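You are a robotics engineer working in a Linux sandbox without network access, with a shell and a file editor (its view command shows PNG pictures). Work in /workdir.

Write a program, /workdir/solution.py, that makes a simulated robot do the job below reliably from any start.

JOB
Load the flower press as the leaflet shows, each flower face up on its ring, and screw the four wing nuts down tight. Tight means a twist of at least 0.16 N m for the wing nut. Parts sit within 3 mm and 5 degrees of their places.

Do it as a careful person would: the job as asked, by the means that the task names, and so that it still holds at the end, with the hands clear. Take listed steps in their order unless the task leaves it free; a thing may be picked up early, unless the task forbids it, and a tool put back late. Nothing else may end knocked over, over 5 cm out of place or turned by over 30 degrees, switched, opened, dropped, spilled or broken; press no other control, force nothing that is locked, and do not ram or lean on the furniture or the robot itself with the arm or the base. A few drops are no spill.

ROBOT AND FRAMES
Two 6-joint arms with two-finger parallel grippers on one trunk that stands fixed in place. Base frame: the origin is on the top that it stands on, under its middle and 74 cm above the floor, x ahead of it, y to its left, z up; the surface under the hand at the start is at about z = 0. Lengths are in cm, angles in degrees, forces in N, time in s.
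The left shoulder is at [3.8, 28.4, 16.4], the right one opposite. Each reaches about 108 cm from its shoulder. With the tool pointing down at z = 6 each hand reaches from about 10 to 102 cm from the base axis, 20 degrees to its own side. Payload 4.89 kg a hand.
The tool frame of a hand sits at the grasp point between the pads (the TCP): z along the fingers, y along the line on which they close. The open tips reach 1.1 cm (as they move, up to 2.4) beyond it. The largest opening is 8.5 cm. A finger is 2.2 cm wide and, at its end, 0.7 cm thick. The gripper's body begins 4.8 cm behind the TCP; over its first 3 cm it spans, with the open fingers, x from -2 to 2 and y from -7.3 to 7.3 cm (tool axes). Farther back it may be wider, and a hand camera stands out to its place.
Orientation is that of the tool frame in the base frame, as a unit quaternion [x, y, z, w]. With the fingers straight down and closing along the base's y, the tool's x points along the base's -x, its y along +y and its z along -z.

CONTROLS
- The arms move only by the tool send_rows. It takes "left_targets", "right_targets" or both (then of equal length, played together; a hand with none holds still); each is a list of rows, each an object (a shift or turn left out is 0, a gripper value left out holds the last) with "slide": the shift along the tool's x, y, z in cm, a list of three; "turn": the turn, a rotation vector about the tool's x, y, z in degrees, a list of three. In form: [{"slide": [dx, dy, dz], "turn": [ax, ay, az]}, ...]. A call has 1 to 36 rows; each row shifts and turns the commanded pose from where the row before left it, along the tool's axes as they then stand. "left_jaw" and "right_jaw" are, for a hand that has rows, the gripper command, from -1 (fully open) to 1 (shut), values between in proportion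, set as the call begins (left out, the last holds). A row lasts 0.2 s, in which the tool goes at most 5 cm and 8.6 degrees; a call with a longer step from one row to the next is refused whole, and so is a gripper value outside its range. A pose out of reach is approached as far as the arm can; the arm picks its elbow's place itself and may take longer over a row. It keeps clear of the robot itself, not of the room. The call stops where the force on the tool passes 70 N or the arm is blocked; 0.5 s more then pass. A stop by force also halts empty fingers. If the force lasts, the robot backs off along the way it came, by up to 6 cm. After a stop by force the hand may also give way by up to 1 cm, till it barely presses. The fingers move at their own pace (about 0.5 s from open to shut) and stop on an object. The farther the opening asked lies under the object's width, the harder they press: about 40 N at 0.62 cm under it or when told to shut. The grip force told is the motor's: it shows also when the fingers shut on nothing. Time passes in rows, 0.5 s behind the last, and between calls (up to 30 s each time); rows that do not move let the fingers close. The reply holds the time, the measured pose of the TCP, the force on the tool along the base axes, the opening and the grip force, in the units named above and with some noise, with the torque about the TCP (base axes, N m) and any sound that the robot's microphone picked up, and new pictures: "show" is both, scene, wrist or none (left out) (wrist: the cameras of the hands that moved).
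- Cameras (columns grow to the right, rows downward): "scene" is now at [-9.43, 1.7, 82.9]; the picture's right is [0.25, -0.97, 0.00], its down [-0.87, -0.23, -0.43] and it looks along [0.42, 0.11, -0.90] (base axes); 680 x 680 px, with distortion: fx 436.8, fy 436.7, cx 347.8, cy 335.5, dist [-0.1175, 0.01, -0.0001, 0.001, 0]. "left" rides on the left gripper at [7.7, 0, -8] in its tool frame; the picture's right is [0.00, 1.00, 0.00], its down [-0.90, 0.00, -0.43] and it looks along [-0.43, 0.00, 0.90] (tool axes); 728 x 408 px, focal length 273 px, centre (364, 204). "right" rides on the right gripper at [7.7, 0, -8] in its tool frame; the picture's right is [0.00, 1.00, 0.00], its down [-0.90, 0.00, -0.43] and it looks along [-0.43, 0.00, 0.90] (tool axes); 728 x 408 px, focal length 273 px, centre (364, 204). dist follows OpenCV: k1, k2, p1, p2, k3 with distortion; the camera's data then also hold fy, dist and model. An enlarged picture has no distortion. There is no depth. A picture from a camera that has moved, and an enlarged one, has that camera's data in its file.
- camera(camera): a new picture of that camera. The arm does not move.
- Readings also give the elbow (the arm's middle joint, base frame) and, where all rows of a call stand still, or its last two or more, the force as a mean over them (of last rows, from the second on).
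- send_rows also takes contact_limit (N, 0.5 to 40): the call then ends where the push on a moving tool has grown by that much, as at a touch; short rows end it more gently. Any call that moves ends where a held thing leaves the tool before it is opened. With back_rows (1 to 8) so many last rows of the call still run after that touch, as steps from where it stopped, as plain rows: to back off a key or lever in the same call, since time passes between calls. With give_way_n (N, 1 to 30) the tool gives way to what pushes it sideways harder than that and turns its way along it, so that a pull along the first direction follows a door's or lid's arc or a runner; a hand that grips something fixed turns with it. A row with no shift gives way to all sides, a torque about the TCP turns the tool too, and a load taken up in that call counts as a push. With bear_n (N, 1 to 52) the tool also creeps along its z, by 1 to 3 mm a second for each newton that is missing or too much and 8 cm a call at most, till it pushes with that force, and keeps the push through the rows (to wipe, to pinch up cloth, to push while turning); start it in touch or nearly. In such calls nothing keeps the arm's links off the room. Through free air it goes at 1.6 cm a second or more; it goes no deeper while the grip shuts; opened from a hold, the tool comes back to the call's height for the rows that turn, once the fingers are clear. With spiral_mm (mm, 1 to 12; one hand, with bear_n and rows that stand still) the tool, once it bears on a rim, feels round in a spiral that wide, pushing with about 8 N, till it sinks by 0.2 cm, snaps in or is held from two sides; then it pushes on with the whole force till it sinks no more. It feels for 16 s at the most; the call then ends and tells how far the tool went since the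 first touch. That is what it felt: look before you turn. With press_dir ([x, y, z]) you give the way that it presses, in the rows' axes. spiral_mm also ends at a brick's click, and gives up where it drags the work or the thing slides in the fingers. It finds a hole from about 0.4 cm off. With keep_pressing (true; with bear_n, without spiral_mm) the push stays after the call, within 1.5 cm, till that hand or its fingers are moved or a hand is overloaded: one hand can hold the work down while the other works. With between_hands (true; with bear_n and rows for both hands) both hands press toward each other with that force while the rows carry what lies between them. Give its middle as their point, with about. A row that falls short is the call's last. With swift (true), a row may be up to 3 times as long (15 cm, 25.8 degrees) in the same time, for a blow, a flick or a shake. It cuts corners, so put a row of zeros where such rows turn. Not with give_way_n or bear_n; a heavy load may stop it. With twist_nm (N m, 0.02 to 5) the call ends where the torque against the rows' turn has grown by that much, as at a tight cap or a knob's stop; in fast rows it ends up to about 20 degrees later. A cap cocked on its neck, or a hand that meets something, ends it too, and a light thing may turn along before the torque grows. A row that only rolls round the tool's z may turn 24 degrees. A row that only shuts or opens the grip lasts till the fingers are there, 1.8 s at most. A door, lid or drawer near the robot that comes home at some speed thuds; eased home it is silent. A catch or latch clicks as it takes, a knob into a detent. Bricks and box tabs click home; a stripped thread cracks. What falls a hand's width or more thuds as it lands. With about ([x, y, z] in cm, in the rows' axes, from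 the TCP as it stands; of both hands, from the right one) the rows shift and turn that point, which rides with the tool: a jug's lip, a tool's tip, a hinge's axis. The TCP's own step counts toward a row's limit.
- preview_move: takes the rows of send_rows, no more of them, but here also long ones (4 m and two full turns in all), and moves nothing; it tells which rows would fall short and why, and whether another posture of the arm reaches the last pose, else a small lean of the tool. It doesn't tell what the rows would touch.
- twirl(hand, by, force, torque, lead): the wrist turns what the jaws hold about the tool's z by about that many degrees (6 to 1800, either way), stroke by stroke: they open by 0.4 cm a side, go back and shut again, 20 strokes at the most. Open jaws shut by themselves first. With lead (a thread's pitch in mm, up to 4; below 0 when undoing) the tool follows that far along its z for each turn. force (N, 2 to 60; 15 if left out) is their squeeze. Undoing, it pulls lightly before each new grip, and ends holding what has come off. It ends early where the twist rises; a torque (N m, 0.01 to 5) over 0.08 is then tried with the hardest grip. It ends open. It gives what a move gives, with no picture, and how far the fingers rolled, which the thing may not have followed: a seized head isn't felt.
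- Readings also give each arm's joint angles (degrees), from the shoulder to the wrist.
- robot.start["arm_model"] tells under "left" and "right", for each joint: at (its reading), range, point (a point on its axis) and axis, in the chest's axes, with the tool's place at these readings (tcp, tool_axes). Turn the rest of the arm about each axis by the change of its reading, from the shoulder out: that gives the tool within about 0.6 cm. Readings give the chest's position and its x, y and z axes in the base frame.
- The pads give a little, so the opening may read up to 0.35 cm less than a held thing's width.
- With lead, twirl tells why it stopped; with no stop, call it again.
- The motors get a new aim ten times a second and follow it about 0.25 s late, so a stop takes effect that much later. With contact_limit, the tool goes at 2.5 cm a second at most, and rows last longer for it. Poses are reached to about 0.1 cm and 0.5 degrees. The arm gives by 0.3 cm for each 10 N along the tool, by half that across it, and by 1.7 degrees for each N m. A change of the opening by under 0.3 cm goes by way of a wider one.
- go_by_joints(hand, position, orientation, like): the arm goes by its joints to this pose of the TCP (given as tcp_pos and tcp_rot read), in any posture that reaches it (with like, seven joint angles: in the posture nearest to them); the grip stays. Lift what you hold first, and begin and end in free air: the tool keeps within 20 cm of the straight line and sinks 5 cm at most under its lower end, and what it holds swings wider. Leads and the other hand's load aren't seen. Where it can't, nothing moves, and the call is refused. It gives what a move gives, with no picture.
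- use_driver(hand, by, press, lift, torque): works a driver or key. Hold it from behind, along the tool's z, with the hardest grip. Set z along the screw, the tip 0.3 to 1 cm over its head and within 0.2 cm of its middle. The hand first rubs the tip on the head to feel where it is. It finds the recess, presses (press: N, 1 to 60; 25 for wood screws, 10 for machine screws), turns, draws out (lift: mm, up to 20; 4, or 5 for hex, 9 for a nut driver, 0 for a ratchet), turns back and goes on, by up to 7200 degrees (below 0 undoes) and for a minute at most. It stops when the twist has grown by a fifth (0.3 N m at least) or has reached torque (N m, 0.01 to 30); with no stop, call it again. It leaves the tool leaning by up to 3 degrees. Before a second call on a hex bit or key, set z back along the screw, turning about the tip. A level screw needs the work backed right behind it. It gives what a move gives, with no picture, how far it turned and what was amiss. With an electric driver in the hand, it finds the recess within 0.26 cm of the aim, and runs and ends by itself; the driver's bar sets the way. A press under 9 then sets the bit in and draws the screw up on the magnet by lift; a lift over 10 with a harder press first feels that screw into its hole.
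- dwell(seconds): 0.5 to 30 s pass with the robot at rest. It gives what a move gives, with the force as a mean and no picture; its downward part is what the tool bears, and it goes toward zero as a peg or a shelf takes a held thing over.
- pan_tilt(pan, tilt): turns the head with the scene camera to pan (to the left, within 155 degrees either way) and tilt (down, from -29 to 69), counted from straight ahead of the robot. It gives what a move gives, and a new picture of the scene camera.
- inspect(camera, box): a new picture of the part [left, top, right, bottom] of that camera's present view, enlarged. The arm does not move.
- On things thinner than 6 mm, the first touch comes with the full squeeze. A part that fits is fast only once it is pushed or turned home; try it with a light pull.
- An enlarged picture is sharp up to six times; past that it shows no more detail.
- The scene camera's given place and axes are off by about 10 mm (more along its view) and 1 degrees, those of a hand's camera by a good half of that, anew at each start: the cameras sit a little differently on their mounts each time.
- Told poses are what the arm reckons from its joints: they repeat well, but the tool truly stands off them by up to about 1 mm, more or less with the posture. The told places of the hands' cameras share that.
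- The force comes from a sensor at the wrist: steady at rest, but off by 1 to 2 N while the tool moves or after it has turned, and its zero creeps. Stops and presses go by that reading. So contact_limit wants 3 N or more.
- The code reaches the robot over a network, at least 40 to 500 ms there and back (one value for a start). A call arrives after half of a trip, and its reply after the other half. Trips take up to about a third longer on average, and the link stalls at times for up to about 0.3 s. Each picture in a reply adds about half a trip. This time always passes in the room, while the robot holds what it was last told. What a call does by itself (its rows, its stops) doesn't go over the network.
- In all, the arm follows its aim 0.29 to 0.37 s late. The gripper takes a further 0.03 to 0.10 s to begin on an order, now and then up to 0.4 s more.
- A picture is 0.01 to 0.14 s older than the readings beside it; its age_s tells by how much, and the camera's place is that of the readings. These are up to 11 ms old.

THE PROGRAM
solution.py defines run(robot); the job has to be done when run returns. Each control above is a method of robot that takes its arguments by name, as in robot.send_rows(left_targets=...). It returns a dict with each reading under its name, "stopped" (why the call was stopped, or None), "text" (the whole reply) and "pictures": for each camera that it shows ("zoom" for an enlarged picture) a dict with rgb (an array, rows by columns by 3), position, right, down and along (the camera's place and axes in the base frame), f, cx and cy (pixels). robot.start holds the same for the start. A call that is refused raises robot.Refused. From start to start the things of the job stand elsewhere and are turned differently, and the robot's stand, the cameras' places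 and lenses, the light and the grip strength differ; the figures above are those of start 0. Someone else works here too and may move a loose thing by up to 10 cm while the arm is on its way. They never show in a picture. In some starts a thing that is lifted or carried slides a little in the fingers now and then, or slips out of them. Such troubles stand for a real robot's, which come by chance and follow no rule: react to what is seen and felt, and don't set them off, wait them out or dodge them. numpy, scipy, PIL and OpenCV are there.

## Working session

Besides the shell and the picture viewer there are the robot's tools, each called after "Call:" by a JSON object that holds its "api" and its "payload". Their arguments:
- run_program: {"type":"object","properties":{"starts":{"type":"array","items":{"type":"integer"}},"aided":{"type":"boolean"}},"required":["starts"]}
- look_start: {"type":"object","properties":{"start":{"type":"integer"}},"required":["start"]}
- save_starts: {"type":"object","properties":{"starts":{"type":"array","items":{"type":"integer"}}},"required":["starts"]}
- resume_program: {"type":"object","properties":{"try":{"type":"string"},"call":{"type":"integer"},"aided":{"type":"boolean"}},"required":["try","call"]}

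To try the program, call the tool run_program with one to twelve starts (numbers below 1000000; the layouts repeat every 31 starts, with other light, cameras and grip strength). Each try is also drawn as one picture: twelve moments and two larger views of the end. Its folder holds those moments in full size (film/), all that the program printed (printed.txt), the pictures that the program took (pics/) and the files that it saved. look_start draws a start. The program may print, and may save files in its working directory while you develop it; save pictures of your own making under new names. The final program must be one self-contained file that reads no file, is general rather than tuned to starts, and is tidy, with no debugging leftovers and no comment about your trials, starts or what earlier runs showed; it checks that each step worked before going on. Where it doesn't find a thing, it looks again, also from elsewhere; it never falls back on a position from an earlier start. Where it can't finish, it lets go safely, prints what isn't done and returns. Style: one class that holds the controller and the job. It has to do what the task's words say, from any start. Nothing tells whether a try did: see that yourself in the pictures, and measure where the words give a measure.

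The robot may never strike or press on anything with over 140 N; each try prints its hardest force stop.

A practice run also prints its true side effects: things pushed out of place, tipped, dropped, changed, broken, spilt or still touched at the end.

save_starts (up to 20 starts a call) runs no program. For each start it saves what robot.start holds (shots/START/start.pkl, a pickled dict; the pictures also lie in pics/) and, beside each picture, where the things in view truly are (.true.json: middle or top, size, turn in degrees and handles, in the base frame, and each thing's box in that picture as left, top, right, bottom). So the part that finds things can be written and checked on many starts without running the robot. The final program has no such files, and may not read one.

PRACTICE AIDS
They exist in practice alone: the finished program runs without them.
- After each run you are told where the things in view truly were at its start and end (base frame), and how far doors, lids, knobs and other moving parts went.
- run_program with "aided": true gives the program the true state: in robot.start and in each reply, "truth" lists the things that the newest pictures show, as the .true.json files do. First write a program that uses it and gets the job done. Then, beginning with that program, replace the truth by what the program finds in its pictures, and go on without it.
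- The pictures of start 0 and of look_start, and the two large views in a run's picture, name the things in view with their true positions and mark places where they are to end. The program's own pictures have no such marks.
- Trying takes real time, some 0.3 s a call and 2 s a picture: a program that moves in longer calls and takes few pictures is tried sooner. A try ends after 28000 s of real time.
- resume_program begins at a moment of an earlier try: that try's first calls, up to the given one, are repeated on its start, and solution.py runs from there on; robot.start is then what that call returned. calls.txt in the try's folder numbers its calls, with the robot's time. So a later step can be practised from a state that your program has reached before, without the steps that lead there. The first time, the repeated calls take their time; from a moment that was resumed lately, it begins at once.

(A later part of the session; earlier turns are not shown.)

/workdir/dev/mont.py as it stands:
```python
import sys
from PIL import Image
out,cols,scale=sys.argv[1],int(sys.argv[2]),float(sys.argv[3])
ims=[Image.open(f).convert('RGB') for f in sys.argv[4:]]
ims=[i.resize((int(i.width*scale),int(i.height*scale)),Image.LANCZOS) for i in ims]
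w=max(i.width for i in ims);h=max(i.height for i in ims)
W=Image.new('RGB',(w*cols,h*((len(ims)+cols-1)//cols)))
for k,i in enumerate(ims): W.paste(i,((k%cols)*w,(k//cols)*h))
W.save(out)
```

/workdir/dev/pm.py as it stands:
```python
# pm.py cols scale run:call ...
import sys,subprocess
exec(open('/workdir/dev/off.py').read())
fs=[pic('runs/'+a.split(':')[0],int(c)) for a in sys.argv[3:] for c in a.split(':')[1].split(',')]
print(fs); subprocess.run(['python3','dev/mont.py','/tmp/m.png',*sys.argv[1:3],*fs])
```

Call:
{"api": "run_program", "payload": {"starts": [12,15,33,37,45,62,66,100,132,42]}}

```text
start 12: the program ran to its end; ended at 1856 s after 1273 calls; force stops 0; side effects: none; picture: runs/057_start12/film.png
truly, at the start (base frame, cm): blotter pad middle [18.8, 18.3, 2.9], turned -69.0 degrees; blotter pad middle [29.5, 43.1, 2.9], turned -88.0 degrees; blotter pad middle [48.3, 29.8, 2.9], turned -82.0 degrees; daisy head middle [46.0, 13.8, 2.3], turned -90.0 degrees; daisy head middle [46.0, 6.6, 2.3], turned -90.0 degrees; daisy head middle [46.0, -0.6, 2.3], turned -90.0 degrees; daisy head middle [46.0, -7.8, 2.3], turned -90.0 degrees; gerbera head middle [46.0, -15.8, 2.3], turned -90.0 degrees; press top board middle [31.9, -17.5, 4.6], turned -97.0 degrees; washer middle [28.3, -32.8, 1.9], turned -99.0 degrees; washer middle [33.2, -33.5, 1.9], turned -99.0 degrees; washer middle [38.1, -34.3, 1.9], turned -99.0 degrees; wing nut middle [10.0, -7.2, 1.0], turned -81.0 degrees; wing nut middle [7.1, -21.1, 1.0], turned -127.0 degrees; wing nut middle [54.9, -40.0, 1.0], turned 151.0 degrees; wing nut middle [45.4, -27.1, 1.0], turned 53.0 degrees
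truly, at the end (base frame, cm): blotter pad middle [30.5, 3.0, 3.3], turned -90.0 degrees; blotter pad middle [30.5, 3.0, 4.5], turned -1.0 degrees; blotter pad middle [30.5, 3.2, 2.1], turned -90.0 degrees; daisy head middle [27.5, 6.0, 2.7], turned -104.0 degrees; daisy head middle [27.6, 0.1, 2.7], turned -165.0 degrees; press top board middle [30.6, 2.9, 7.0], turned -90.0 degrees; washer middle [24.3, 9.2, 6.2], turned -150.0 degrees; washer middle [36.7, -3.2, 6.2], turned -38.0 degrees; washer middle [24.3, -3.2, 6.2], turned -25.0 degrees; washer middle [36.7, 9.2, 6.2], turned -31.0 degrees; wing nut middle [36.7, -3.2, 7.3], turned -117.0 degrees; wing nut middle [24.3, 9.2, 7.3], turned -53.0 degrees; wing nut middle [24.3, -3.2, 7.3], turned -108.0 degrees; wing nut middle [36.7, 9.2, 7.3], turned 133.0 degrees; rest block middle [29.5, 43.1, 1.3], turned -88.0 degrees; parts board middle [30.3, -35.9, 0.9], turned -99.0 degrees
The press is loaded and its four wing nuts are tight.

start 15: the program ran to its end; ended at 1455 s after 1273 calls; force stops 0; side effects: none; picture: runs/057_start15/film.png
truly, at the start (base frame, cm): blotter pad middle [26.1, 32.2, 2.9], turned -97.0 degrees; blotter pad middle [20.3, 54.5, 2.9], turned -87.0 degrees; blotter pad middle [49.2, 39.7, 2.9], turned -112.0 degrees; daisy head middle [43.8, 20.3, 2.3], turned -93.0 degrees; daisy head middle [43.4, 13.1, 2.3], turned -93.0 degrees; daisy head middle [43.1, 5.9, 2.3], turned -93.0 degrees; daisy head middle [42.7, -1.3, 2.3], turned -93.0 degrees; gerbera head middle [42.3, -9.3, 2.3], turned -93.0 degrees; press top board middle [23.2, -5.3, 4.6], turned -62.0 degrees; washer middle [27.0, -23.5, 1.9], turned -99.0 degrees; washer middle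 [32.0, -24.3, 1.9], turned -99.0 degrees; washer middle [36.9, -25.1, 1.9], turned -99.0 degrees; washer middle [41.8, -25.8, 1.9], turned -99.0 degrees; wing nut middle [43.7, -17.2, 1.0], turned 27.0 degrees; wing nut middle [52.2, -30.5, 1.0], turned -73.0 degrees; wing nut middle [28.5, -31.3, 1.8], turned -43.0 degrees
truly, at the end (base frame, cm): blotter pad middle [30.4, 13.0, 2.1], turned -90.0 degrees; blotter pad middle [30.4, 13.0, 3.3], turned -90.0 degrees; blotter pad middle [30.5, 12.9, 4.5], turned -90.0 degrees; daisy head middle [33.3, 15.8, 2.7], turned -107.0 degrees; daisy head middle [27.6, 15.9, 2.7], turned 11.0 degrees; press top board middle [30.4, 12.9, 7.0], turned -90.0 degrees; washer middle [24.4, 19.2, 6.2], turned -17.0 degrees; washer middle [36.7, 6.9, 6.2], turned -32.0 degrees; washer middle [36.7, 19.2, 6.2], turned -27.0 degrees; wing nut middle [36.7, 19.2, 7.3], turned 72.0 degrees; wing nut middle [24.3, 19.2, 7.3], turned 81.0 degrees; wing nut middle [24.3, 6.8, 7.3], turned -100.0 degrees; wing nut middle [36.7, 6.8, 7.3], turned -115.0 degrees; rest block middle [49.2, 39.7, 1.3], turned -112.0 degrees; rest block middle [26.1, 32.2, 1.3], turned -97.0 degrees; parts board middle [34.0, -27.4, 0.9], turned -99.0 degrees
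The press is loaded and its four wing nuts are tight.

start 33: the program ran to its end; ended at 1869 s after 1540 calls; force stops 0; side effects: none; picture: runs/057_start33/film.png
truly, at the start (base frame, cm): blotter pad middle [23.9, 30.7, 2.9], turned -123.0 degrees; blotter pad middle [30.0, 55.9, 2.9], turned -102.0 degrees; blotter pad middle [49.0, 36.5, 2.9], turned -99.0 degrees; daisy head middle [44.4, 20.2, 2.3], turned -94.0 degrees; daisy head middle [43.9, 13.0, 2.3], turned -94.0 degrees; daisy head middle [43.4, 5.8, 2.3], turned -94.0 degrees; daisy head middle [42.9, -1.3, 2.3], turned -94.0 degrees; gerbera head middle [42.3, -9.3, 2.3], turned -94.0 degrees; press top board middle [23.7, -8.0, 4.6], turned -72.0 degrees; washer middle [20.5, -23.4, 1.9], turned -89.0 degrees; washer middle [25.5, -23.3, 1.9], turned -89.0 degrees; washer middle [30.5, -23.2, 1.9], turned -89.0 degrees; washer middle [35.5, -23.0, 1.9], turned -89.0 degrees; wing nut middle [41.1, -16.8, 1.0], turned -102.0 degrees; wing nut middle [38.2, -37.1, 1.0], turned -32.0 degrees; wing nut middle [30.4, -39.6, 1.0], turned -133.0 degrees
truly, at the end (base frame, cm): blotter pad middle [30.4, 13.0, 3.3], turned 0.0 degrees; blotter pad middle [30.5, 13.0, 2.1], turned -90.0 degrees; blotter pad middle [30.5, 13.0, 4.5], turned -90.0 degrees; daisy head middle [33.5, 16.0, 2.7], turned -19.0 degrees; daisy head middle [33.4, 10.0, 2.7], turned -108.0 degrees; press top board middle [30.5, 13.0, 7.0], turned -90.0 degrees; washer middle [24.4, 19.2, 6.2], turned -141.0 degrees; washer middle [36.7, 6.7, 6.2], turned -32.0 degrees; washer middle [36.7, 19.2, 6.2], turned -27.0 degrees; wing nut middle [36.7, 6.8, 7.3], turned -121.0 degrees; wing nut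 middle [24.3, 6.8, 7.3], turned 77.0 degrees; wing nut middle [24.3, 19.2, 7.3], turned 134.0 degrees; wing nut middle [36.7, 19.2, 7.3], turned 155.0 degrees; rest block middle [30.0, 55.9, 1.3], turned -102.0 degrees; rest block middle [49.0, 36.5, 1.3], turned -99.0 degrees; rest block middle [23.9, 30.7, 1.3], turned -123.0 degrees
The press is loaded and its four wing nuts are tight.

start 37: the program ran to its end; ended at 1798 s after 1342 calls; force stops 0; side effects: none; picture: runs/057_start37/film.png
truly, at the start (base frame, cm): blotter pad middle [17.1, 21.0, 2.9], turned -98.0 degrees; blotter pad middle [22.1, 45.5, 2.9], turned -96.0 degrees; blotter pad middle [43.6, 34.2, 2.9], turned -63.0 degrees; daisy head middle [46.9, 15.3, 2.3], turned -90.0 degrees; daisy head middle [46.9, 8.1, 2.3], turned -90.0 degrees; daisy head middle [46.9, 0.9, 2.3], turned -90.0 degrees; daisy head middle [46.9, -6.3, 2.3], turned -90.0 degrees; gerbera head middle [46.9, -14.3, 2.3], turned -90.0 degrees; press top board middle [21.7, -15.2, 4.6], turned -86.0 degrees; washer middle [21.1, -31.3, 1.9], turned -89.0 degrees; washer middle [26.1, -31.3, 1.9], turned -89.0 degrees; washer middle [31.1, -31.2, 1.9], turned -89.0 degrees; washer middle [36.1, -31.1, 1.9], turned -89.0 degrees; wing nut middle [47.7, -22.7, 1.0], turned 89.0 degrees; wing nut middle [43.2, -32.1, 1.0], turned 103.0 degrees; wing nut middle [51.6, -42.4, 1.0], turned 68.0 degrees
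truly, at the end (base frame, cm): blotter pad middle [30.6, 3.2, 2.1], turned -90.0 degrees; blotter pad middle [30.4, 3.2, 4.5], turned -89.0 degrees; blotter pad middle [30.5, 2.9, 3.3], turned -90.0 degrees; daisy head middle [27.5, 6.0, 2.7], turned -89.0 degrees; daisy head middle [27.7, 0.1, 2.7], turned 149.0 degrees; press top board middle [30.5, 3.0, 7.0], turned -90.0 degrees; washer middle [24.3, 9.2, 6.2], turned -150.0 degrees; washer middle [36.7, -3.1, 6.2], turned -146.0 degrees; washer middle [24.3, -3.2, 6.2], turned -24.0 degrees; washer middle [36.7, 9.2, 6.2], turned -30.0 degrees; wing nut middle [36.7, 9.2, 7.3], turned 143.0 degrees; wing nut middle [36.7, -3.2, 7.3], turned 58.0 degrees; wing nut middle [24.3, 9.2, 7.3], turned 78.0 degrees; wing nut middle [24.3, -3.2, 7.3], turned -106.0 degrees; rest block middle [23.3, 46.8, 1.3], turned -99.0 degrees; rest block middle [43.6, 34.2, 1.3], turned -63.0 degrees
Trying again: a nut is not where it was
The press is loaded and its four wing nuts are tight.

start 45: the program ran to its end; ended at 2082 s after 1728 calls; force stops 0; side effects: none; picture: runs/057_start45/film.png
truly, at the start (base frame, cm): blotter pad middle [18.5, 26.2, 2.9], turned -77.0 degrees; blotter pad middle [21.2, 50.7, 2.9], turned -81.0 degrees; blotter pad middle [52.2, 37.6, 2.9], turned -74.0 degrees; daisy head middle [46.0, 23.8, 2.3], turned -90.0 degrees; daisy head middle [46.0, 16.6, 2.3], turned -90.0 degrees; daisy head middle [46.0, 9.4, 2.3], turned -90.0 degrees; daisy head middle [46.0, 2.2, 2.3], turned -90.0 degrees; gerbera head middle [46.0, -5.8, 2.3], turned -90.0 degrees; press top board middle [31.9, -6.4, 4.6], turned -79.0 degrees; washer middle [24.5, -20.5, 1.9],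 turned -93.0 degrees; washer middle [29.5, -20.8, 1.9], turned -93.0 degrees; washer middle [34.5, -21.1, 1.9], turned -93.0 degrees; washer middle [39.5, -21.4, 1.9], turned -93.0 degrees; wing nut middle [45.3, -19.4, 1.0], turned 121.0 degrees; wing nut middle [55.0, -30.7, 1.0], turned 154.0 degrees; wing nut middle [47.4, -26.6, 1.0], turned 78.0 degrees
truly, at the end (base frame, cm): blotter pad middle [30.5, 13.0, 2.1], turned -90.0 degrees; blotter pad middle [30.4, 13.0, 3.3], turned -90.0 degrees; blotter pad middle [30.5, 13.0, 4.5], turned -180.0 degrees; press top board middle [30.6, 12.9, 7.0], turned -90.0 degrees; washer middle [24.3, 19.2, 6.2], turned -16.0 degrees; washer middle [36.7, 6.8, 6.2], turned -32.0 degrees; washer middle [36.7, 19.2, 6.2], turned -26.0 degrees; wing nut middle [24.3, 6.8, 7.3], turned 79.0 degrees; wing nut middle [36.7, 6.8, 7.3], turned -113.0 degrees; wing nut middle [36.7, 19.2, 7.3], turned 71.0 degrees; wing nut middle [24.3, 19.2, 7.3], turned 139.0 degrees; rest block middle [52.2, 37.6, 1.3], turned -74.0 degrees
Trying again: the head camera does not see the held pad
Trying again: the fingers do not get down to a nut
The press is loaded and its four wing nuts are tight.

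start 62: the program ran to its end; ended at 1572 s after 1209 calls; force stops 0; side effects: none; picture: runs/057_start62/film.png
truly, at the start (base frame, cm): blotter pad middle [25.0, 32.4, 2.9], turned -75.0 degrees; blotter pad middle [48.2, 42.5, 2.9], turned -101.0 degrees; daisy head middle [46.7, 19.1, 2.3], turned -91.0 degrees; daisy head middle [46.5, 11.9, 2.3], turned -91.0 degrees; daisy head middle [46.4, 4.7, 2.3], turned -91.0 degrees; daisy head middle [46.2, -2.5, 2.3], turned -91.0 degrees; gerbera head middle [46.1, -10.5, 2.3], turned -91.0 degrees; press top board middle [24.1, -7.6, 4.6], turned -68.0 degrees; washer middle [25.0, -22.2, 1.9], turned -90.0 degrees; washer middle [30.0, -22.2, 1.9], turned -90.0 degrees; washer middle [35.0, -22.2, 1.9], turned -90.0 degrees; washer middle [40.0, -22.2, 1.9], turned -90.0 degrees; wing nut middle [43.5, -34.9, 1.0], turned 174.0 degrees; wing nut middle [53.5, -26.6, 1.0], turned -13.0 degrees; wing nut middle [10.9, -22.8, 1.0], turned 160.0 degrees; wing nut middle [38.0, -36.2, 1.0], turned -63.0 degrees
truly, at the end (base frame, cm): blotter pad middle [30.5, 13.0, 3.3], turned -90.0 degrees; blotter pad middle [30.5, 13.0, 4.5], turned -90.0 degrees; blotter pad middle [30.4, 13.0, 2.1], turned -180.0 degrees; press top board middle [30.5, 13.0, 7.0], turned -90.0 degrees; washer middle [24.3, 19.2, 6.2], turned -17.0 degrees; washer middle [36.7, 6.8, 6.2], turned -32.0 degrees; washer middle [24.3, 6.8, 6.2], turned -21.0 degrees; washer middle [36.7, 19.3, 6.2], turned -27.0 degrees; wing nut middle [36.7, 19.2, 7.3], turned -111.0 degrees; wing nut middle [36.7, 6.8, 7.3], turned 61.0 degrees; wing nut middle [24.3, 19.2, 7.3], turned 77.0 degrees; wing nut middle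 [24.3, 6.8, 7.3], turned -106.0 degrees; rest block middle [48.2, 42.5, 1.3], turned -101.0 degrees; rest block middle [25.8, 52.3, 1.3], turned -108.0 degrees; rest block middle [25.0, 32.4, 1.3], turned -75.0 degrees; parts board middle [32.5, -25.0, 0.9], turned -90.0 degrees
Trying again: a nut is not where it was
The press is loaded and its four wing nuts are tight.

start 66: the program ran to its end; ended at 1603 s after 1355 calls; force stops 0; side effects: none; picture: runs/057_start66/film.png
truly, at the start (base frame, cm): blotter pad middle [20.8, 29.6, 2.9], turned -108.0 degrees; blotter pad middle [24.5, 50.8, 2.9], turned -127.0 degrees; blotter pad middle [48.3, 40.2, 2.9], turned -107.0 degrees; daisy head middle [45.7, 20.2, 2.3], turned -89.0 degrees; daisy head middle [45.9, 13.0, 2.3], turned -89.0 degrees; daisy head middle [46.1, 5.8, 2.3], turned -89.0 degrees; daisy head middle [46.2, -1.4, 2.3], turned -89.0 degrees; gerbera head middle [46.4, -9.4, 2.3], turned -89.0 degrees; press top board middle [31.5, -4.3, 4.6], turned -82.0 degrees; washer middle [24.1, -21.2, 1.9], turned -86.0 degrees; washer middle [29.1, -20.9, 1.9], turned -86.0 degrees; washer middle [34.1, -20.5, 1.9], turned -86.0 degrees; washer middle [39.1, -20.2, 1.9], turned -86.0 degrees; wing nut middle [19.6, -32.8, 1.0], turned 2.0 degrees; wing nut middle [45.8, -23.7, 1.0], turned -168.0 degrees; wing nut middle [5.2, -9.7, 1.0], turned -164.0 degrees
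truly, at the end (base frame, cm): blotter pad middle [30.6, 13.0, 2.1], turned -90.0 degrees; blotter pad middle [30.5, 12.9, 3.3], turned -90.0 degrees; blotter pad middle [30.6, 13.0, 4.5], turned 0.0 degrees; daisy head middle [33.5, 16.0, 2.7], turned -12.0 degrees; daisy head middle [33.5, 10.1, 2.7], turned -102.0 degrees; press top board middle [30.6, 13.0, 7.0], turned -90.0 degrees; washer middle [24.3, 19.2, 6.2], turned -19.0 degrees; washer middle [36.7, 6.8, 6.2], turned -51.0 degrees; washer middle [36.7, 19.2, 6.2], turned -43.0 degrees; wing nut middle [36.7, 6.8, 7.3], turned 70.0 degrees; wing nut middle [24.3, 6.8, 7.3], turned -99.0 degrees; wing nut middle [24.3, 19.2, 7.3], turned -99.0 degrees; wing nut middle [36.7, 19.2, 7.3], turned 72.0 degrees; rest block middle [24.5, 50.8, 1.3], turned -127.0 degrees; rest block middle [48.3, 40.2, 1.3], turned -107.0 degrees; rest block middle [20.8, 29.6, 1.3], turned -108.0 degrees
The press is loaded and its four wing nuts are tight.

start 100: the program ran to its end; ended at 1907 s after 1306 calls; force stops 0; side effects: none; picture: runs/057_start100/film.png
truly, at the start (base frame, cm): blotter pad middle [26.7, 30.3, 2.9], turned -96.0 degrees; blotter pad middle [24.9, 52.6, 2.9], turned -90.0 degrees; blotter pad middle [51.8, 39.8, 2.9], turned -58.0 degrees; daisy head middle [44.7, 24.8, 2.3], turned -84.0 degrees; daisy head middle [45.5, 17.6, 2.3], turned -84.0 degrees; daisy head middle [46.2, 10.5, 2.3], turned -84.0 degrees; daisy head middle [46.9, 3.3, 2.3], turned -84.0 degrees; gerbera head middle [47.7, -4.6, 2.3], turned -84.0 degrees; press top board middle [22.7, -6.9, 4.6], turned -89.0 degrees; washer middle [24.1, -31.1, 1.9], turned -57.0 degrees; washer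 middle [28.3, -28.4, 1.9], turned -57.0 degrees; washer middle [32.5, -25.7, 1.9], turned -57.0 degrees; washer middle [36.7, -23.0, 1.9], turned -57.0 degrees; wing nut middle [39.2, -5.5, 1.0], turned -97.0 degrees; wing nut middle [33.4, -29.9, 1.8], turned -139.0 degrees; wing nut middle [46.4, -22.7, 1.0], turned -86.0 degrees
truly, at the end (base frame, cm): blotter pad middle [30.7, 13.1, 3.3], turned -90.0 degrees; blotter pad middle [30.5, 13.0, 2.1], turned -90.0 degrees; blotter pad middle [30.4, 13.0, 4.5], turned -180.0 degrees; press top board middle [30.5, 13.0, 7.0], turned -90.0 degrees; washer middle [24.3, 19.3, 6.2], turned 39.0 degrees; washer middle [36.7, 19.2, 6.2], turned -27.0 degrees; washer middle [36.7, 6.8, 6.2], turned -32.0 degrees; washer middle [24.3, 6.8, 6.2], turned -21.0 degrees; wing nut middle [36.7, 19.2, 7.3], turned -29.0 degrees; wing nut middle [24.3, 6.8, 7.3], turned -112.0 degrees; wing nut middle [36.7, 6.8, 7.3], turned -116.0 degrees; wing nut middle [24.3, 19.2, 7.3], turned -45.0 degrees; rest block middle [24.9, 52.6, 1.3], turned -90.0 degrees; rest block middle [51.8, 39.8, 1.3], turned -58.0 degrees; rest block middle [26.7, 30.3, 1.3], turned -96.0 degrees; parts board middle [32.0, -29.4, 0.9], turned -57.0 degrees
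Trying again: the gerbera did not come along
Trying again: the hand is stopped while it turns a nut
The press is loaded and its four wing nuts are tight.

start 132: the program ran to its end; ended at 1771 s after 1292 calls; force stops 0; side effects: none; picture: runs/057_start132/film.png
truly, at the start (base frame, cm): blotter pad middle [20.5, 26.3, 2.9], turned -78.0 degrees; blotter pad middle [26.1, 55.8, 2.9], turned -89.0 degrees; blotter pad middle [51.5, 39.2, 2.9], turned -57.0 degrees; daisy head middle [44.2, 24.5, 2.3], turned -89.0 degrees; daisy head middle [44.3, 17.3, 2.3], turned -89.0 degrees; daisy head middle [44.4, 10.1, 2.3], turned -89.0 degrees; daisy head middle [44.5, 2.9, 2.3], turned -89.0 degrees; gerbera head middle [44.6, -5.1, 2.3], turned -89.0 degrees; press top board middle [20.0, -5.1, 4.6], turned -78.0 degrees; washer middle [19.7, -22.3, 1.9], turned -103.0 degrees; washer middle [24.6, -23.5, 1.9], turned -103.0 degrees; washer middle [29.5, -24.6, 1.9], turned -103.0 degrees; washer middle [34.4, -25.7, 1.9], turned -103.0 degrees; wing nut middle [45.3, -21.7, 1.0], turned 162.0 degrees; wing nut middle [51.7, -25.1, 1.0], turned 138.0 degrees; wing nut middle [33.1, -9.6, 1.0], turned 164.0 degrees
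truly, at the end (base frame, cm): blotter pad middle [30.5, 13.0, 2.1], turned -90.0 degrees; blotter pad middle [30.4, 13.0, 4.5], turned -90.0 degrees; blotter pad middle [30.5, 13.0, 3.3], turned -90.0 degrees; daisy head middle [27.6, 10.1, 2.7], turned 166.0 degrees; daisy head middle [33.4, 15.8, 2.7], turned -14.0 degrees; press top board middle [30.6, 13.0, 7.0], turned -90.0 degrees; washer middle [24.3, 19.2, 6.2], turned -16.0 degrees; washer middle [36.7, 6.8, 6.2], turned -33.0 degrees; washer middle [36.7, 19.2, 6.2], turned -27.0 degrees; wing nut middle [24.3, 6.8, 7.3], turned -105.0 degrees; wing nut middle [36.7, 6.8, 7.3], turned 139.0 degrees; wing nut middle [36.7, 19.2, 7.3], turned -108.0 degrees; wing nut middle [24.3, 19.2, 7.3], turned 84.0 degrees; rest block middle [26.1, 55.8, 1.3], turned -89.0 degrees; rest block middle [51.5, 39.2, 1.3], turned -57.0 degrees; parts board middle [26.4, -26.7, 0.9], turned -103.0 degrees
The press is loaded and its four wing nuts are tight.

start 42: the program ran to its end; ended at 752 s after 681 calls; force stops 0; side effects: none; picture: runs/057_start42/film.png
truly, at the start (base frame, cm): blotter pad middle [24.1, -1.5, 2.9], turned -59.0 degrees; blotter pad middle [15.8, 19.8, 2.9], turned -102.0 degrees; blotter pad middle [46.9, 8.6, 2.9], turned -61.0 degrees; daisy head middle [46.2, -7.4, 2.3], turned -89.0 degrees; daisy head middle [46.3, -14.6, 2.3], turned -89.0 degrees; daisy head middle [46.4, -21.8, 2.3], turned -89.0 degrees; daisy head middle [46.5, -29.0, 2.3], turned -89.0 degrees; gerbera head middle [46.5, -37.0, 2.3], turned -89.0 degrees; press top board middle [30.4, -35.5, 4.6], turned -94.0 degrees; washer middle [25.8, -55.8, 1.9], turned -91.0 degrees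; washer middle [30.8, -55.9, 1.9], turned -91.0 degrees; washer middle [35.8, -56.0, 1.9], turned -91.0 degrees; washer middle [40.8, -56.1, 1.9], turned -91.0 degrees; wing nut middle [17.0, -29.2, 1.0], turned -36.0 degrees; wing nut middle [20.7, -48.6, 1.0], turned 29.0 degrees; wing nut middle [43.2, -48.6, 1.0], turned -83.0 degrees
truly, at the end (base frame, cm): blotter pad middle [30.6, -17.0, 4.5], turned -90.0 degrees; blotter pad middle [30.3, -17.0, 3.3], turned 0.0 degrees; blotter pad middle [30.4, -17.0, 2.1], turned -180.0 degrees; daisy head middle [27.6, -19.8, 2.7], turned -75.0 degrees; daisy head middle [33.3, -14.0, 2.7], turned -75.0 degrees; press top board middle [30.5, -16.9, 7.0], turned -90.0 degrees; washer middle [24.3, -10.8, 6.2], turned -30.0 degrees; washer middle [24.3, -23.2, 6.2], turned -45.0 degrees; washer middle [36.7, -10.8, 6.2], turned -45.0 degrees; washer middle [36.8, -23.2, 6.2], turned -59.0 degrees; wing nut middle [36.7, -23.2, 8.1], turned 116.0 degrees; wing nut middle [36.7, -10.8, 8.1], turned 45.0 degrees; wing nut middle [24.3, -23.2, 8.1], turned -133.0 degrees; short rose middle [18.3, -119.0, 5.5], turned 110.0 degrees; short rose middle [18.5, -126.6, 5.5], turned -170.0 degrees; china slab middle [9.5, -126.5, 0.3], turned -90.0 degrees
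Trying again: the right hand has no clear way to [ 36. -45.  40.]
Trying again: there is no room to look at the press
Trying again: there is no room to look at the press
Trying again: there is no room to look at the press
Trying again: there is no room to look at the press
Stopped: there is no room to look at the press. Not done: putting on the wing nuts, tightening wing nut 1, tightening wing nut 2, tightening wing nut 3, tightening wing nut 4.
```

```bash
cd /workdir; for s in 42 45 100 37 62; do echo "== $s"; grep -v -E "brass|stroke" runs/057_start$s/log.txt | grep -B7 -A3 SETBACK | cut -c1-200 | head -48; done
```

```text
== 42
[707s #629] pushing again 0.451
[709s #630] threaded nut 0.451
[713s #637] preview right [ 36.04 -44.99  40.  ]  row 11, 12, 13, 14, 15, 16, 17, 18, 19, 20, 21, 22 (row 11: the arm would meet th
[713s #638] preview right [ 36.04 -44.99  40.  ]  row 17, 18, 19, 20, 21, 22, 23, 24, 25, 26, 27 (row 17: the arm would meet the ot
[713s #639] preview right [ 36.04 -44.99  40.  ]  row 11, 12, 13, 14, 15, 16, 17, 18, 19, 20, 21, 22 (row 11: the arm would meet th
[713s #640] preview right [ 36.04 -44.99  40.  ]  row 11, 12, 13, 14, 15, 16, 17, 18, 19, 20, 21, 22 (row 11: the arm would meet th
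[713s #641] preview right [ 36.04 -44.99  40.  ]  row 17, 18, 19, 20, 21, 22, 23, 24, 25, 26, 27 (row 17: the arm would meet the ot
[713s #641] SETBACK the right hand has no clear way to [ 36. -45.  40.]
[720s #648] SETBACK there is no room to look at the press
[725s #655] SETBACK there is no room to look at the press
[731s #662] SETBACK there is no room to look at the press
[737s #669] SETBACK there is no room to look at the press
== 45
[279s #230] in hand daisy 0.75 [ 0.   -0.02  0.    0.   -0.    0.  ]
[283s #235] in hand daisy 0.75 [ 0.01 -0.03 -0.    0.   -0.   -0.  ]
[294s #246] rings 0.911 [-0.02  0.07  0.    0.    0.   -0.07] [(np.float64(1.0), [-0.02, 0.01]), (np.float64(1.0), [-0.03, 0.13]), (np.float64(1.0), [0.05, 0.04]), (np.float64(1.0), [-0.0, -0.03])]
[294s #246] checkpoint s3
[294s #247] plan 1.177 left [21.23 50.83] 1 270 -90.007
[307s #251] close 0.994 [21.31 50.79  3.2   0.    0.    8.65]
[321s #259] head sees 0.428
[321s #259] SETBACK the head camera does not see the held pad
[340s #271] plan 1.243 left [22.47 48.84] 1 180 179.993
[346s #274] close 0.967 [22.47 48.9   3.2   0.    0.   14.17]
[360s #282] head sees 0.983
--
[597s #480] threaded washer 0.923
[602s #486] bolts [np.float64(0.01), np.float64(0.0), np.float64(0.0), np.float64(0.01)]
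[602s #486] checkpoint s8
[603s #491] pick nut right [ 29.47 -32.54   1.  ] nut 82.783 0 2.492 0
[608s #494] sight nut 1.041 [ 29.32 -33.56   1.  ] 79.576
[610s #497] sight nut 0.982 [ 29.3  -33.58   1.  ] 80.831
[610s #497] locate nut [ 29.32 -33.56   0.96] miss 0.017
[616s #500] SETBACK the fingers do not get down to a nut
[629s #512] pick nut right [ 47.23 -26.52   1.  ] nut 72.99 0 3.374 0
[634s #515] sight nut 0.958 [ 47.35 -26.53   1.  ] 77.888
[636s #518] sight nut 0.954 [ 47.33 -26.56   1.  ] 76.279
== 100
[423s #298] stray gerbera [30.59 13.16  4.  ]
[423s #299] pick gerbera right [30.59 13.16  4.  ] gerbera 60 0 2.521 0
[427s #302] sight gerbera 1.0 [30.56 13.15  4.  ] 0.0
[429s #305] sight gerbera 1.0 [30.56 13.12  4.  ] 0.0
[429s #305] locate gerbera [30.56 13.15  3.95] miss 0.011
[438s #310] gripped right [30.65, 13.17, 5.67] F [-0.1, -0.8, 5.2] T [0.01, 0.05, 0.0] w 5.47 3.0 
[440s #312] in hand gerbera 0.306 [ 0.03 -0.17  0.   -0.    0.   -0.  ]
[440s #312] SETBACK the gerbera did not come along
[440s #313] in hand gerbera 0.306 [ 0.03 -0.18  0.   -0.    0.   -0.  ]
[453s #324] rings 0.9 [-0.07  0.07  0.    0.    0.    0.4 ] [(np.float64(1.0), [0.07, 0.18])]
[453s #324] stray gerbera [30.53 13.18  4.  ]
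--
[1184s #833] probe 54.3 [0.1  0.33 0.34] 0.1
[1186s #834] checkpoint s10
[1192s #843] sight nut 0.91 [24.32  6.84  7.9 ] 67.905
[1195s #846] sight nut 1.029 [24.33  6.79  7.9 ] 71.278
[1195s #846] locate nut [24.32  6.84  7.99] miss 0.012
[1399s #971] probe 93.9 [0.09 0.1  0.09 0.12 0.14 0.15 0.19 0.2  0.25] 0.07
[1413s #980] probe -78.8 [-0.04 -0.01 -0.02  0.21] 0.0
[1415s #982] SETBACK the hand is stopped while it turns a nut
[1432s #998] sight nut 0.676 [24.31  6.84  7.9 ] 67.099
[1432s #998] sight nut 0.287 [24.95  6.43  1.  ] 67.593
[1432s #998] sight nut 0.268 [24.88  6.51  1.8 ] 67.792
== 37
[810s #613] in hand nut 0.944 [-0.    0.08  0.   -0.   -0.   -0.  ]
[819s #618] threaded nut 0.711
[824s #625] pick nut right [ 42.77 -31.57   1.  ] nut 104.623 0 3.374 0
[829s #628] sight nut 1.035 [ 43.23 -32.05   1.  ] 102.807
[832s #631] sight nut 0.015 [ 42.48 -32.26   1.  ] 102.807
[832s #631] sight nut 0.015 [ 42.48 -32.26   1.  ] 102.807
[832s #631] sight nut 0.015 [ 43.94 -32.45   1.8 ] 102.807
[832s #631] SETBACK a nut is not where it was
[847s #643] pick nut right [ 45.85 -25.72   1.  ] nut 120.17 0 3.374 0
[851s #646] sight nut 1.004 [ 45.94 -25.71   1.  ] 124.198
[854s #649] sight nut 0.973 [ 45.96 -25.72   1.  ] 122.624
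== 62
[679s #545] gripped right [53.52, -26.54, 2.62] F [0.6, -0.3, -0.4] T [0.03, 0.08, 0.0] w 1.56 24.3 
[680s #547] in hand nut 0.902 [ 0.01 -0.03  0.   -0.    0.    0.  ]
[685s #551] tip 0.833 [ 0.   -0.01  0.  ]
[687s #553] in hand nut 0.845 [ 0.   -0.05  0.    0.    0.   -0.  ]
[695s #559] threaded nut 0.651
[714s #569] pick nut left [ 11.06 -22.36   1.  ] nut 327.334 0 3.374 90
[721s #572] sight nut 0.959 [ 10.97 -22.67   1.  ] 159.462
[723s #575] SETBACK a nut is not where it was
[740s #589] pick nut right [  9.96 -29.99   1.  ] nut 136.458 -50 1.918 0
[754s #593] sight nut 0.805 [  9.83 -30.13   1.  ] 153.637
[756s #596] sight nut 0.945 [  9.84 -30.14   1.  ] 157.312
```

```bash
cd /workdir && grep -v -E "brass|stroke|sight|in hand|tip|locate" runs/057_start42/log.txt | awk '/checkpoint s8/{f=1} f' | head -14| cut -c1-200; sed -n '/^#630 /,/^#648 /p' runs/057_start42/text.txt | cut -c1-330; grep "send_rows {'left" runs/057_start42/text.txt | tail -3 | cut -c1-250; echo; grep -v -E "brass|stroke|sight" runs/057_start100/log.txt | awk '/checkpoint s4/{f=1} /checkpoint s5/{f=0} f' | cut -c1-170; sed -n '/^#976 /,/^#983 /p' runs/057_start100/text.txt | cut -c1-300
```

```text
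[538s #470] checkpoint s8
[540s #475] pick nut right [ 42.95 -48.38   1.  ] nut 288.125 0 3.374 0
[553s #485] gripped right [43.26, -48.59, 2.61] F [0.0, 0.1, 0.5] T [0.0, -0.01, 0.0] w 1.56 24.8 
[568s #499] threaded nut 0.656
[573s #506] pick nut right [ 54.3  -54.57   1.  ] nut 293.536 0 2.389 0
[586s #516] gripped right [54.5, -54.94, 2.61] F [-0.4, -0.2, 0.6] T [0.02, -0.03, 0.0] w 1.56 25.5 
[597s #527] threaded nut -0.252
[604s #535] threaded nut 0.06
[612s #543] threaded nut -0.021
[619s #551] threaded nut 0.1
[626s #559] threaded nut -0.01
[634s #567] pushing again 0.44
[635s #568] threaded nut 0.45
[649s #578] pick nut left [ 17.09 -29.11   1.  ] nut 135.983 0 0.211 90
#630 send_rows {'left_targets': 7, 'contact_limit': 5} l=[36.64, -23.12, 10.14] j=[54.1, 36.2, 0.0, 78.4, 114.5, 90.0, -10.7] w=1.56 F=[-0.5, -0.1, 0.4] left joints allow a turn about the tool's z of: [160.0, -180.0] | stopped in row 4 (left hand): the force on the tool changed by as much as was asked; the commanded pose now lie
#631 send_rows {'left_targets': 1, 'left_jaw': 0.45882352941176474} l=[36.75, -23.15, 10.16] j=[54.0, 36.3, 0.0, 78.2, 114.5, 90.0, -10.8] w=2.35 F=[-0.2, 0.0, -0.2] left_mean force: [-0.1, 0.07, -0.05] | right_mean force: [2.61, 0.01, -1.79] | left joints allow a turn about the tool's z of: [160.0, -180.0]
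#632 send_rows {'left_targets': 2} l=[36.68, -23.08, 14.15] j=[54.0, 34.1, 0.0, 75.6, 109.7, 90.0, -10.8] w=2.35 F=[0.2, 0.6, -0.9] left joints allow a turn about the tool's z of: [160.0, -180.0]
#633 preview_move {'left_targets': 7} l=None j=None w=None F=None every row is in reach
#634 preview_move {'left_targets': 7} l=None j=None w=None F=None every row is in reach
#635 send_rows {'left_targets': 5} l=[30.95, -23.08, 26.05] j=[60.1, 33.6, 0.0, 57.1, 81.7, 96.1, -29.3] w=2.35 F=[-0.1, 0.2, -0.1] left joints allow a turn about the tool's z of: [140.0, -200.0]
#636 inspect {'camera': 'left', 'box': [161, 19, 565, 245]} 1.80 times; it has an f, cx and cy of its own
#637 preview_move {'right_targets': 23} r=None j=None w=None F=None right hand would fall short: row 11, 12, 13, 14, 15, 16, 17, 18, 19, 20, 21, 22 (row 11: the arm would meet the other arm; short by 2.2 cm and 3.0 degrees; another posture of the arm reaches the last pose)
#638 preview_move {'right_targets': 28} r=None j=None w=None F=None right hand would fall short: row 17, 18, 19, 20, 21, 22, 23, 24, 25, 26, 27 (row 17: the arm would meet the other arm; short by 3.6 cm and 3.0 degrees; another posture of the arm reaches the last pose)
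#639 preview_move {'right_targets': 23} r=None j=None w=None F=None right hand would fall short: row 11, 12, 13, 14, 15, 16, 17, 18, 19, 20, 21, 22 (row 11: the arm would meet the other arm; short by 2.2 cm and 3.0 degrees; another posture of the arm reaches the last pose)
#640 preview_move {'right_targets': 23} r=None j=None w=None F=None right hand would fall short: row 11, 12, 13, 14, 15, 16, 17, 18, 19, 20, 21, 22 (row 11: the arm would meet the other arm; short by 2.2 cm and 3.0 degrees; another posture of the arm reaches the last pose)
#641 preview_move {'right_targets': 28} r=None j=None w=None F=None right hand would fall short: row 17, 18, 19, 20, 21, 22, 23, 24, 25, 26, 27 (row 17: the arm would meet the other arm; short by 3.6 cm and 3.0 degrees; another posture of the arm reaches the last pose)
#642 send_rows {'right_targets': 1, 'right_jaw': 0.2588235294117647} r=[3.1, -92.0, 40.11] j=[-108.9, -0.8, 0.0, 82.9, 82.1, 89.9, -18.9] w=3.17 F=[2.3, 0.1, -1.8] left_mean force: [-0.26, -0.01, -0.05] | right_mean force: [2.49, 0.0, -1.87] | right joints allow a turn about the tool's z of: [190.0, -150.0]
#643 send_rows {'right_targets': 4} r=[3.13, -91.94, 44.1] j=[-108.9, 0.2, 0.0, 76.0, 76.1, 89.9, -18.9] w=3.17 F=[2.4, -0.1, -2.1] right joints allow a turn about the tool's z of: [190.0, -150.0]
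#644 send_rows {'right_targets': 1} r=[3.13, -91.94, 44.08] j=[-108.9, 0.2, 0.0, 76.0, 76.1, 89.9, -18.9] w=3.17 F=[2.5, 0.2, -1.9] left_mean force: [-0.26, -0.12, -0.1] | right_mean force: [2.41, 0.05, -2.11] | right joints allow a turn about the tool's z of: [190.0, -150.0]
#645 preview_move {'right_targets': 10} r=None j=None w=None F=None every row is in reach
#646 preview_move {'right_targets': 10} r=None j=None w=None F=None every row is in reach
#647 send_rows {'right_targets': 8} r=[3.01, -95.15, 23.17] j=[-105.4, 20.2, 0.0, 80.1, 75.1, 95.1, -11.1] w=3.17 F=[2.3, -0.6, -0.7] right joints allow a turn about the tool's z of: [180.0, -160.0]
#648 camera {'camera': 'right'} taken
#632 send_rows {'left_targets': 2} l=[36.68, -23.08, 14.15] j=[54.0, 34.1, 0.0, 75.6, 109.7, 90.0, -10.8] w=2.35 F=[0.2, 0.6, -0.9] left joints allow a turn about the tool's z of: [160.0, -180.0]
#635 send_rows {'left_targets': 5} l=[30.95, -23.08, 26.05] j=[60.1, 33.6, 0.0, 57.1, 81.7, 96.1, -29.3] w=2.35 F=[-0.1, 0.2, -0.1] left joints allow a turn about the tool's z of: [140.0, -200.0]
#681 send_rows {'left_targets': 24} l=[35.97, 45.01, 40.16] j=[-32.3, -29.2, 0.0, 103.1, 73.9, 89.9, -32.4] w=2.35 F=[-2.6, 0.4, -1.7] left joints allow a turn about the tool's z of: [140.0, -200.0]

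[375s #262] checkpoint s4
[383s #266] rings 0.989 [-0.09  0.03  0.    0.    0.    0.37] [(0.0, [0.0, 0.0])]
[383s #267] pick gerbera right [47.88 -4.43  2.3 ] gerbera 60 0 1.63 0
[390s #273] locate gerbera [47.72 -4.68  2.27] miss 0.01
[403s #280] gripped right [47.65, -4.68, 3.76] F [-0.1, 0.2, -0.1] T [-0.04, -0.02, -0.01] w 5.33 0.7 
[404s #282] in hand gerbera 0.694 [-0.12 -0.01  0.    0.    0.    0.  ]
[411s #287] in hand gerbera 0.694 [-0.   -0.09  0.   -0.    0.   -0.  ]
[423s #298] rings 0.889 [-0.08  0.03  0.    0.    0.    0.33] [(np.float64(1.0), [0.13, 0.18])]
[423s #298] stray gerbera [30.59 13.16  4.  ]
[423s #299] pick gerbera right [30.59 13.16  4.  ] gerbera 60 0 2.521 0
[429s #305] locate gerbera [30.56 13.15  3.95] miss 0.011
[438s #310] gripped right [30.65, 13.17, 5.67] F [-0.1, -0.8, 5.2] T [0.01, 0.05, 0.0] w 5.47 3.0 
[440s #312] in hand gerbera 0.306 [ 0.03 -0.17  0.   -0.    0.   -0.  ]
[440s #312] SETBACK the gerbera did not come along
[440s #313] in hand gerbera 0.306 [ 0.03 -0.18  0.   -0.    0.   -0.  ]
[453s #324] rings 0.9 [-0.07  0.07  0.    0.    0.    0.4 ] [(np.float64(1.0), [0.07, 0.18])]
[453s #324] stray gerbera [30.53 13.18  4.  ]
[453s #325] pick gerbera right [30.53 13.18  4.  ] gerbera 90 0 4.03 0
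[459s #331] locate gerbera [30.52 13.17  3.9 ] miss 0.0
[469s #337] gripped right [30.5, 13.17, 5.69] F [-0.1, -0.6, 2.9] T [-0.06, 0.1, 0.0] w 5.36 1.3 
[470s #339] in hand gerbera 0.722 [-0.07 -0.07  0.   -0.    0.    0.  ]
[476s #344] in hand gerbera 0.722 [ 0.05 -0.02 -0.   -0.   -0.    0.  ]
[488s #355] rings 0.85 [0.17 0.06 0.   0.   0.   0.39] [(np.float64(1.0), [-0.03, 0.15])]
#976 send_rows {'left_targets': 1, 'left_jaw': 0.5058823529411764} l=[24.35, 6.88, 9.77] j=[42.8, -4.1, 0.0, 133.4, 129.3, 90.2, 102.8] w=2.12 F=[0.1, 0.0, -0.1] left_mean force: [0.09, 0.14, -0.19] | right_mean force: [-1.48, -2.73, -1.82] | left joints allow a turn about the tool's z of: [270.0, -
#977 send_rows {'left_targets': 1} l=[24.34, 6.88, 9.77] j=[42.8, -4.1, 0.0, 133.4, 129.3, 90.2, 95.0] w=2.12 F=[0.1, 0.4, 0.1] left joints allow a turn about the tool's z of: [270.0, -80.0]
#978 send_rows {'left_targets': 1} l=[24.35, 6.88, 9.77] j=[42.8, -4.1, 0.0, 133.4, 129.4, 90.1, 86.9] w=2.12 F=[-0.3, -0.1, 0.2] left joints allow a turn about the tool's z of: [260.0, -80.0]
#979 send_rows {'left_targets': 1} l=[24.33, 6.86, 9.77] j=[42.8, -4.1, 0.0, 133.4, 129.4, 90.1, 79.3] w=2.29 F=[-0.6, -0.1, 0.3] left joints allow a turn about the tool's z of: [250.0, -90.0]
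#980 send_rows {'left_targets': 1, 'left_jaw': -0.12941176470588234} l=[24.35, 6.88, 9.87] j=[42.8, -4.2, 0.0, 133.3, 129.2, 90.1, 78.8] w=4.84 F=[-1.0, -0.2, 0.5] left_mean force: [-0.77, -0.2, -0.33] | right_mean force: [-1.21, -2.44, -1.83] | left joints allow a turn about the tool's z of: [250.0
#981 send_rows {'left_targets': 1, 'left_jaw': 0.5058823529411764} l=[24.36, 6.88, 9.88] j=[42.7, -4.2, 0.0, 133.3, 129.2, 90.1, 79.3] w=1.67 F=[-1.5, 0.6, 3.2] left_mean force: [-1.37, 0.22, 1.63] | right_mean force: [-0.95, -2.32, -1.67] | left joints allow a turn about the tool's z of: [250.0, -9
#982 send_rows {'left_targets': 1} l=[24.35, 6.87, 9.77] j=[42.7, -4.1, 0.0, 133.4, 129.4, 90.1, 78.7] w=2.16 F=[-0.2, 0.6, -0.1] left joints allow a turn about the tool's z of: [250.0, -90.0] | stopped in row 1 (left hand): the held thing left the tool; the commanded pose is now the measured one
#983 send_rows {'left_targets': 1, 'left_jaw': 0.30352941176470594} l=[24.35, 6.87, 9.77] j=[42.7, -4.1, 0.0, 133.4, 129.4, 90.1, 78.7] w=2.95 F=[-0.4, 0.4, -0.2] left_mean force: [-0.35, 0.36, 0.05] | right_mean force: [-0.88, -2.36, -1.6] | left joints allow a turn about the tool's z of: [250.0, -
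```

```bash
cd /workdir && awk '/#506\] pick/{f=1} /#578\]/{f=0} f' runs/057_start42/log.txt | grep -v brass | cut -c1-150; awk '/#578\] pick/{f=1} /#631\]/{f=0} f' runs/057_start42/log.txt | grep -v "brass\|preview\|sight" | cut -c1-150; sed -n '/^#521 /,/^#529 /p' runs/057_start42/text.txt | cut -c1-200; python3 dev/pm.py 3 0.7 057_start42:518,524,529,562 057_start100:312 057_start45:259
```

```text
[573s #506] pick nut right [ 54.3  -54.57   1.  ] nut 293.536 0 2.389 0
[578s #509] sight nut 0.879 [ 54.54 -55.     1.  ] 106.922
[580s #512] sight nut 0.974 [ 54.56 -55.01   1.  ] 109.956
[580s #512] locate nut [ 54.54 -55.     1.03] miss 0.02
[586s #516] gripped right [54.5, -54.94, 2.61] F [-0.4, -0.2, 0.6] T [0.02, -0.03, 0.0] w 1.56 25.5 
[588s #518] in hand nut 0.952 [ 0.09 -0.02  0.   -0.    0.    0.  ]
[592s #522] tip 0.928 [ 0.   -0.02  0.  ]
[594s #524] in hand nut 0.601 [0.25 0.03 0.   0.   0.   0.  ]
[597s #527] threaded nut -0.252
[598s #529] in hand nut 0.773 [-0.17  0.03  0.   -0.    0.    0.  ]
[604s #535] threaded nut 0.06
[605s #537] in hand nut 0.739 [-0.02  0.02  0.    0.   -0.    0.  ]
[612s #543] threaded nut -0.021
[612s #545] in hand nut 0.793 [-0.05  0.    0.    0.    0.   -0.  ]
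[619s #551] threaded nut 0.1
[620s #553] in hand nut 0.767 [ 0.01  0.    0.   -0.   -0.    0.  ]
[626s #559] threaded nut -0.01
[627s #561] in hand nut 0.762 [-0.01 -0.02  0.   -0.    0.    0.  ]
[634s #567] pushing again 0.44
[635s #568] threaded nut 0.45
[649s #578] pick nut left [ 17.09 -29.11   1.  ] nut 135.983 0 0.211 90
[662s #585] locate nut [ 17.02 -29.3    1.03] miss 0.009
[668s #589] gripped left [17.02, -29.34, 2.62] F [0.3, 0.2, 0.5] T [-0.05, 0.04, 0.02] w 1.56 23.4 
[669s #591] in hand nut 0.844 [-0.02  0.15  0.    0.    0.   -0.  ]
[674s #595] tip 0.831 [ 0.06 -0.02  0.  ]
[676s #597] in hand nut 0.612 [-0.3  -0.12  0.   -0.    0.   -0.  ]
[681s #601] threaded nut -0.296
[682s #603] in hand nut 0.838 [ 0.31 -0.01 -0.    0.    0.   -0.  ]
[688s #609] threaded nut 0.08
[689s #611] in hand nut 0.766 [-0.03  0.03 -0.   -0.    0.   -0.  ]
[693s #614] threaded nut 0.021
[694s #616] in hand nut 0.736 [ 0.    0.02  0.   -0.    0.    0.  ]
[700s #622] threaded nut 0.101
[701s #624] in hand nut 0.695 [ 0.02  0.    0.    0.    0.   -0.  ]
[707s #629] pushing again 0.451
[709s #630] threaded nut 0.451
[713s #641] SETBACK the right hand has no clear way to [ 36. -45.  40.]
[720s #648] SETBACK there is no room to look at the press
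[725s #655] SETBACK there is no room to look at the press
[731s #662] SETBACK there is no room to look at the press
[737s #669] SETBACK there is no room to look at the press
#521 send_rows {'right_targets': 17} r=[29.73, -17.55, 19.75] j=[22.9, -22.2, 0.0, 129.8, 107.8, 90.2, -22.7] w=1.56 F=[-2.0, -0.2, 1.2] right joints allow a turn about the tool's z of: [190.0, -150.0
#522 inspect {'camera': 'right', 'box': [304, 36, 425, 104]} 6.00 times; it has an f, cx and cy of its own
#523 send_rows {'right_targets': 4} r=[24.39, -23.12, 12.28] j=[15.1, -33.3, 0.0, 146.5, 113.1, 89.9, -30.9] w=1.56 F=[-2.3, 0.4, 1.3] right joints allow a turn about the tool's z of: [200.0, -140.0]
#524 inspect {'camera': 'right', 'box': [271, 205, 462, 312]} 3.81 times; it has an f, cx and cy of its own
#525 send_rows {'right_targets': 2} r=[24.63, -22.93, 11.01] j=[15.4, -31.1, 0.0, 147.7, 116.5, 89.9, -30.6] w=1.56 F=[-2.2, 0.0, 1.6] right joints allow a turn about the tool's z of: [200.0, -140.0]
#526 send_rows {'right_targets': 1} r=[24.59, -22.95, 10.77] j=[15.4, -30.9, 0.0, 148.0, 116.9, 89.9, -30.6] w=1.56 F=[-2.2, 0.1, 1.5] right joints allow a turn about the tool's z of: [200.0, -140.0]
#527 send_rows {'right_targets': 13, 'contact_limit': 4} r=[24.63, -22.95, 10.53] j=[15.4, -30.6, 0.0, 148.3, 117.5, 89.9, -30.6] w=1.56 F=[0.4, 0.3, 0.4] right joints allow a turn about the tool's z 
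#528 send_rows {'right_targets': 1} r=[24.51, -22.93, 11.53] j=[15.5, -31.9, 0.0, 147.1, 115.1, 90.0, -30.5] w=1.56 F=[0.1, 0.4, -1.3] right joints allow a turn about the tool's z of: [200.0, -140.0]
#529 inspect {'camera': 'right', 'box': [271, 198, 460, 304]} 3.85 times; it has an f, cx and cy of its own
['runs/057_start42/pics/564_zoom.png', 'runs/057_start42/pics/571_zoom.png', 'runs/057_start42/pics/576_zoom.png', 'runs/057_start42/pics/609_zoom.png', 'runs/057_start100/pics/350_zoom.png', 'runs/057_start45/pics/292_zoom.png']
```

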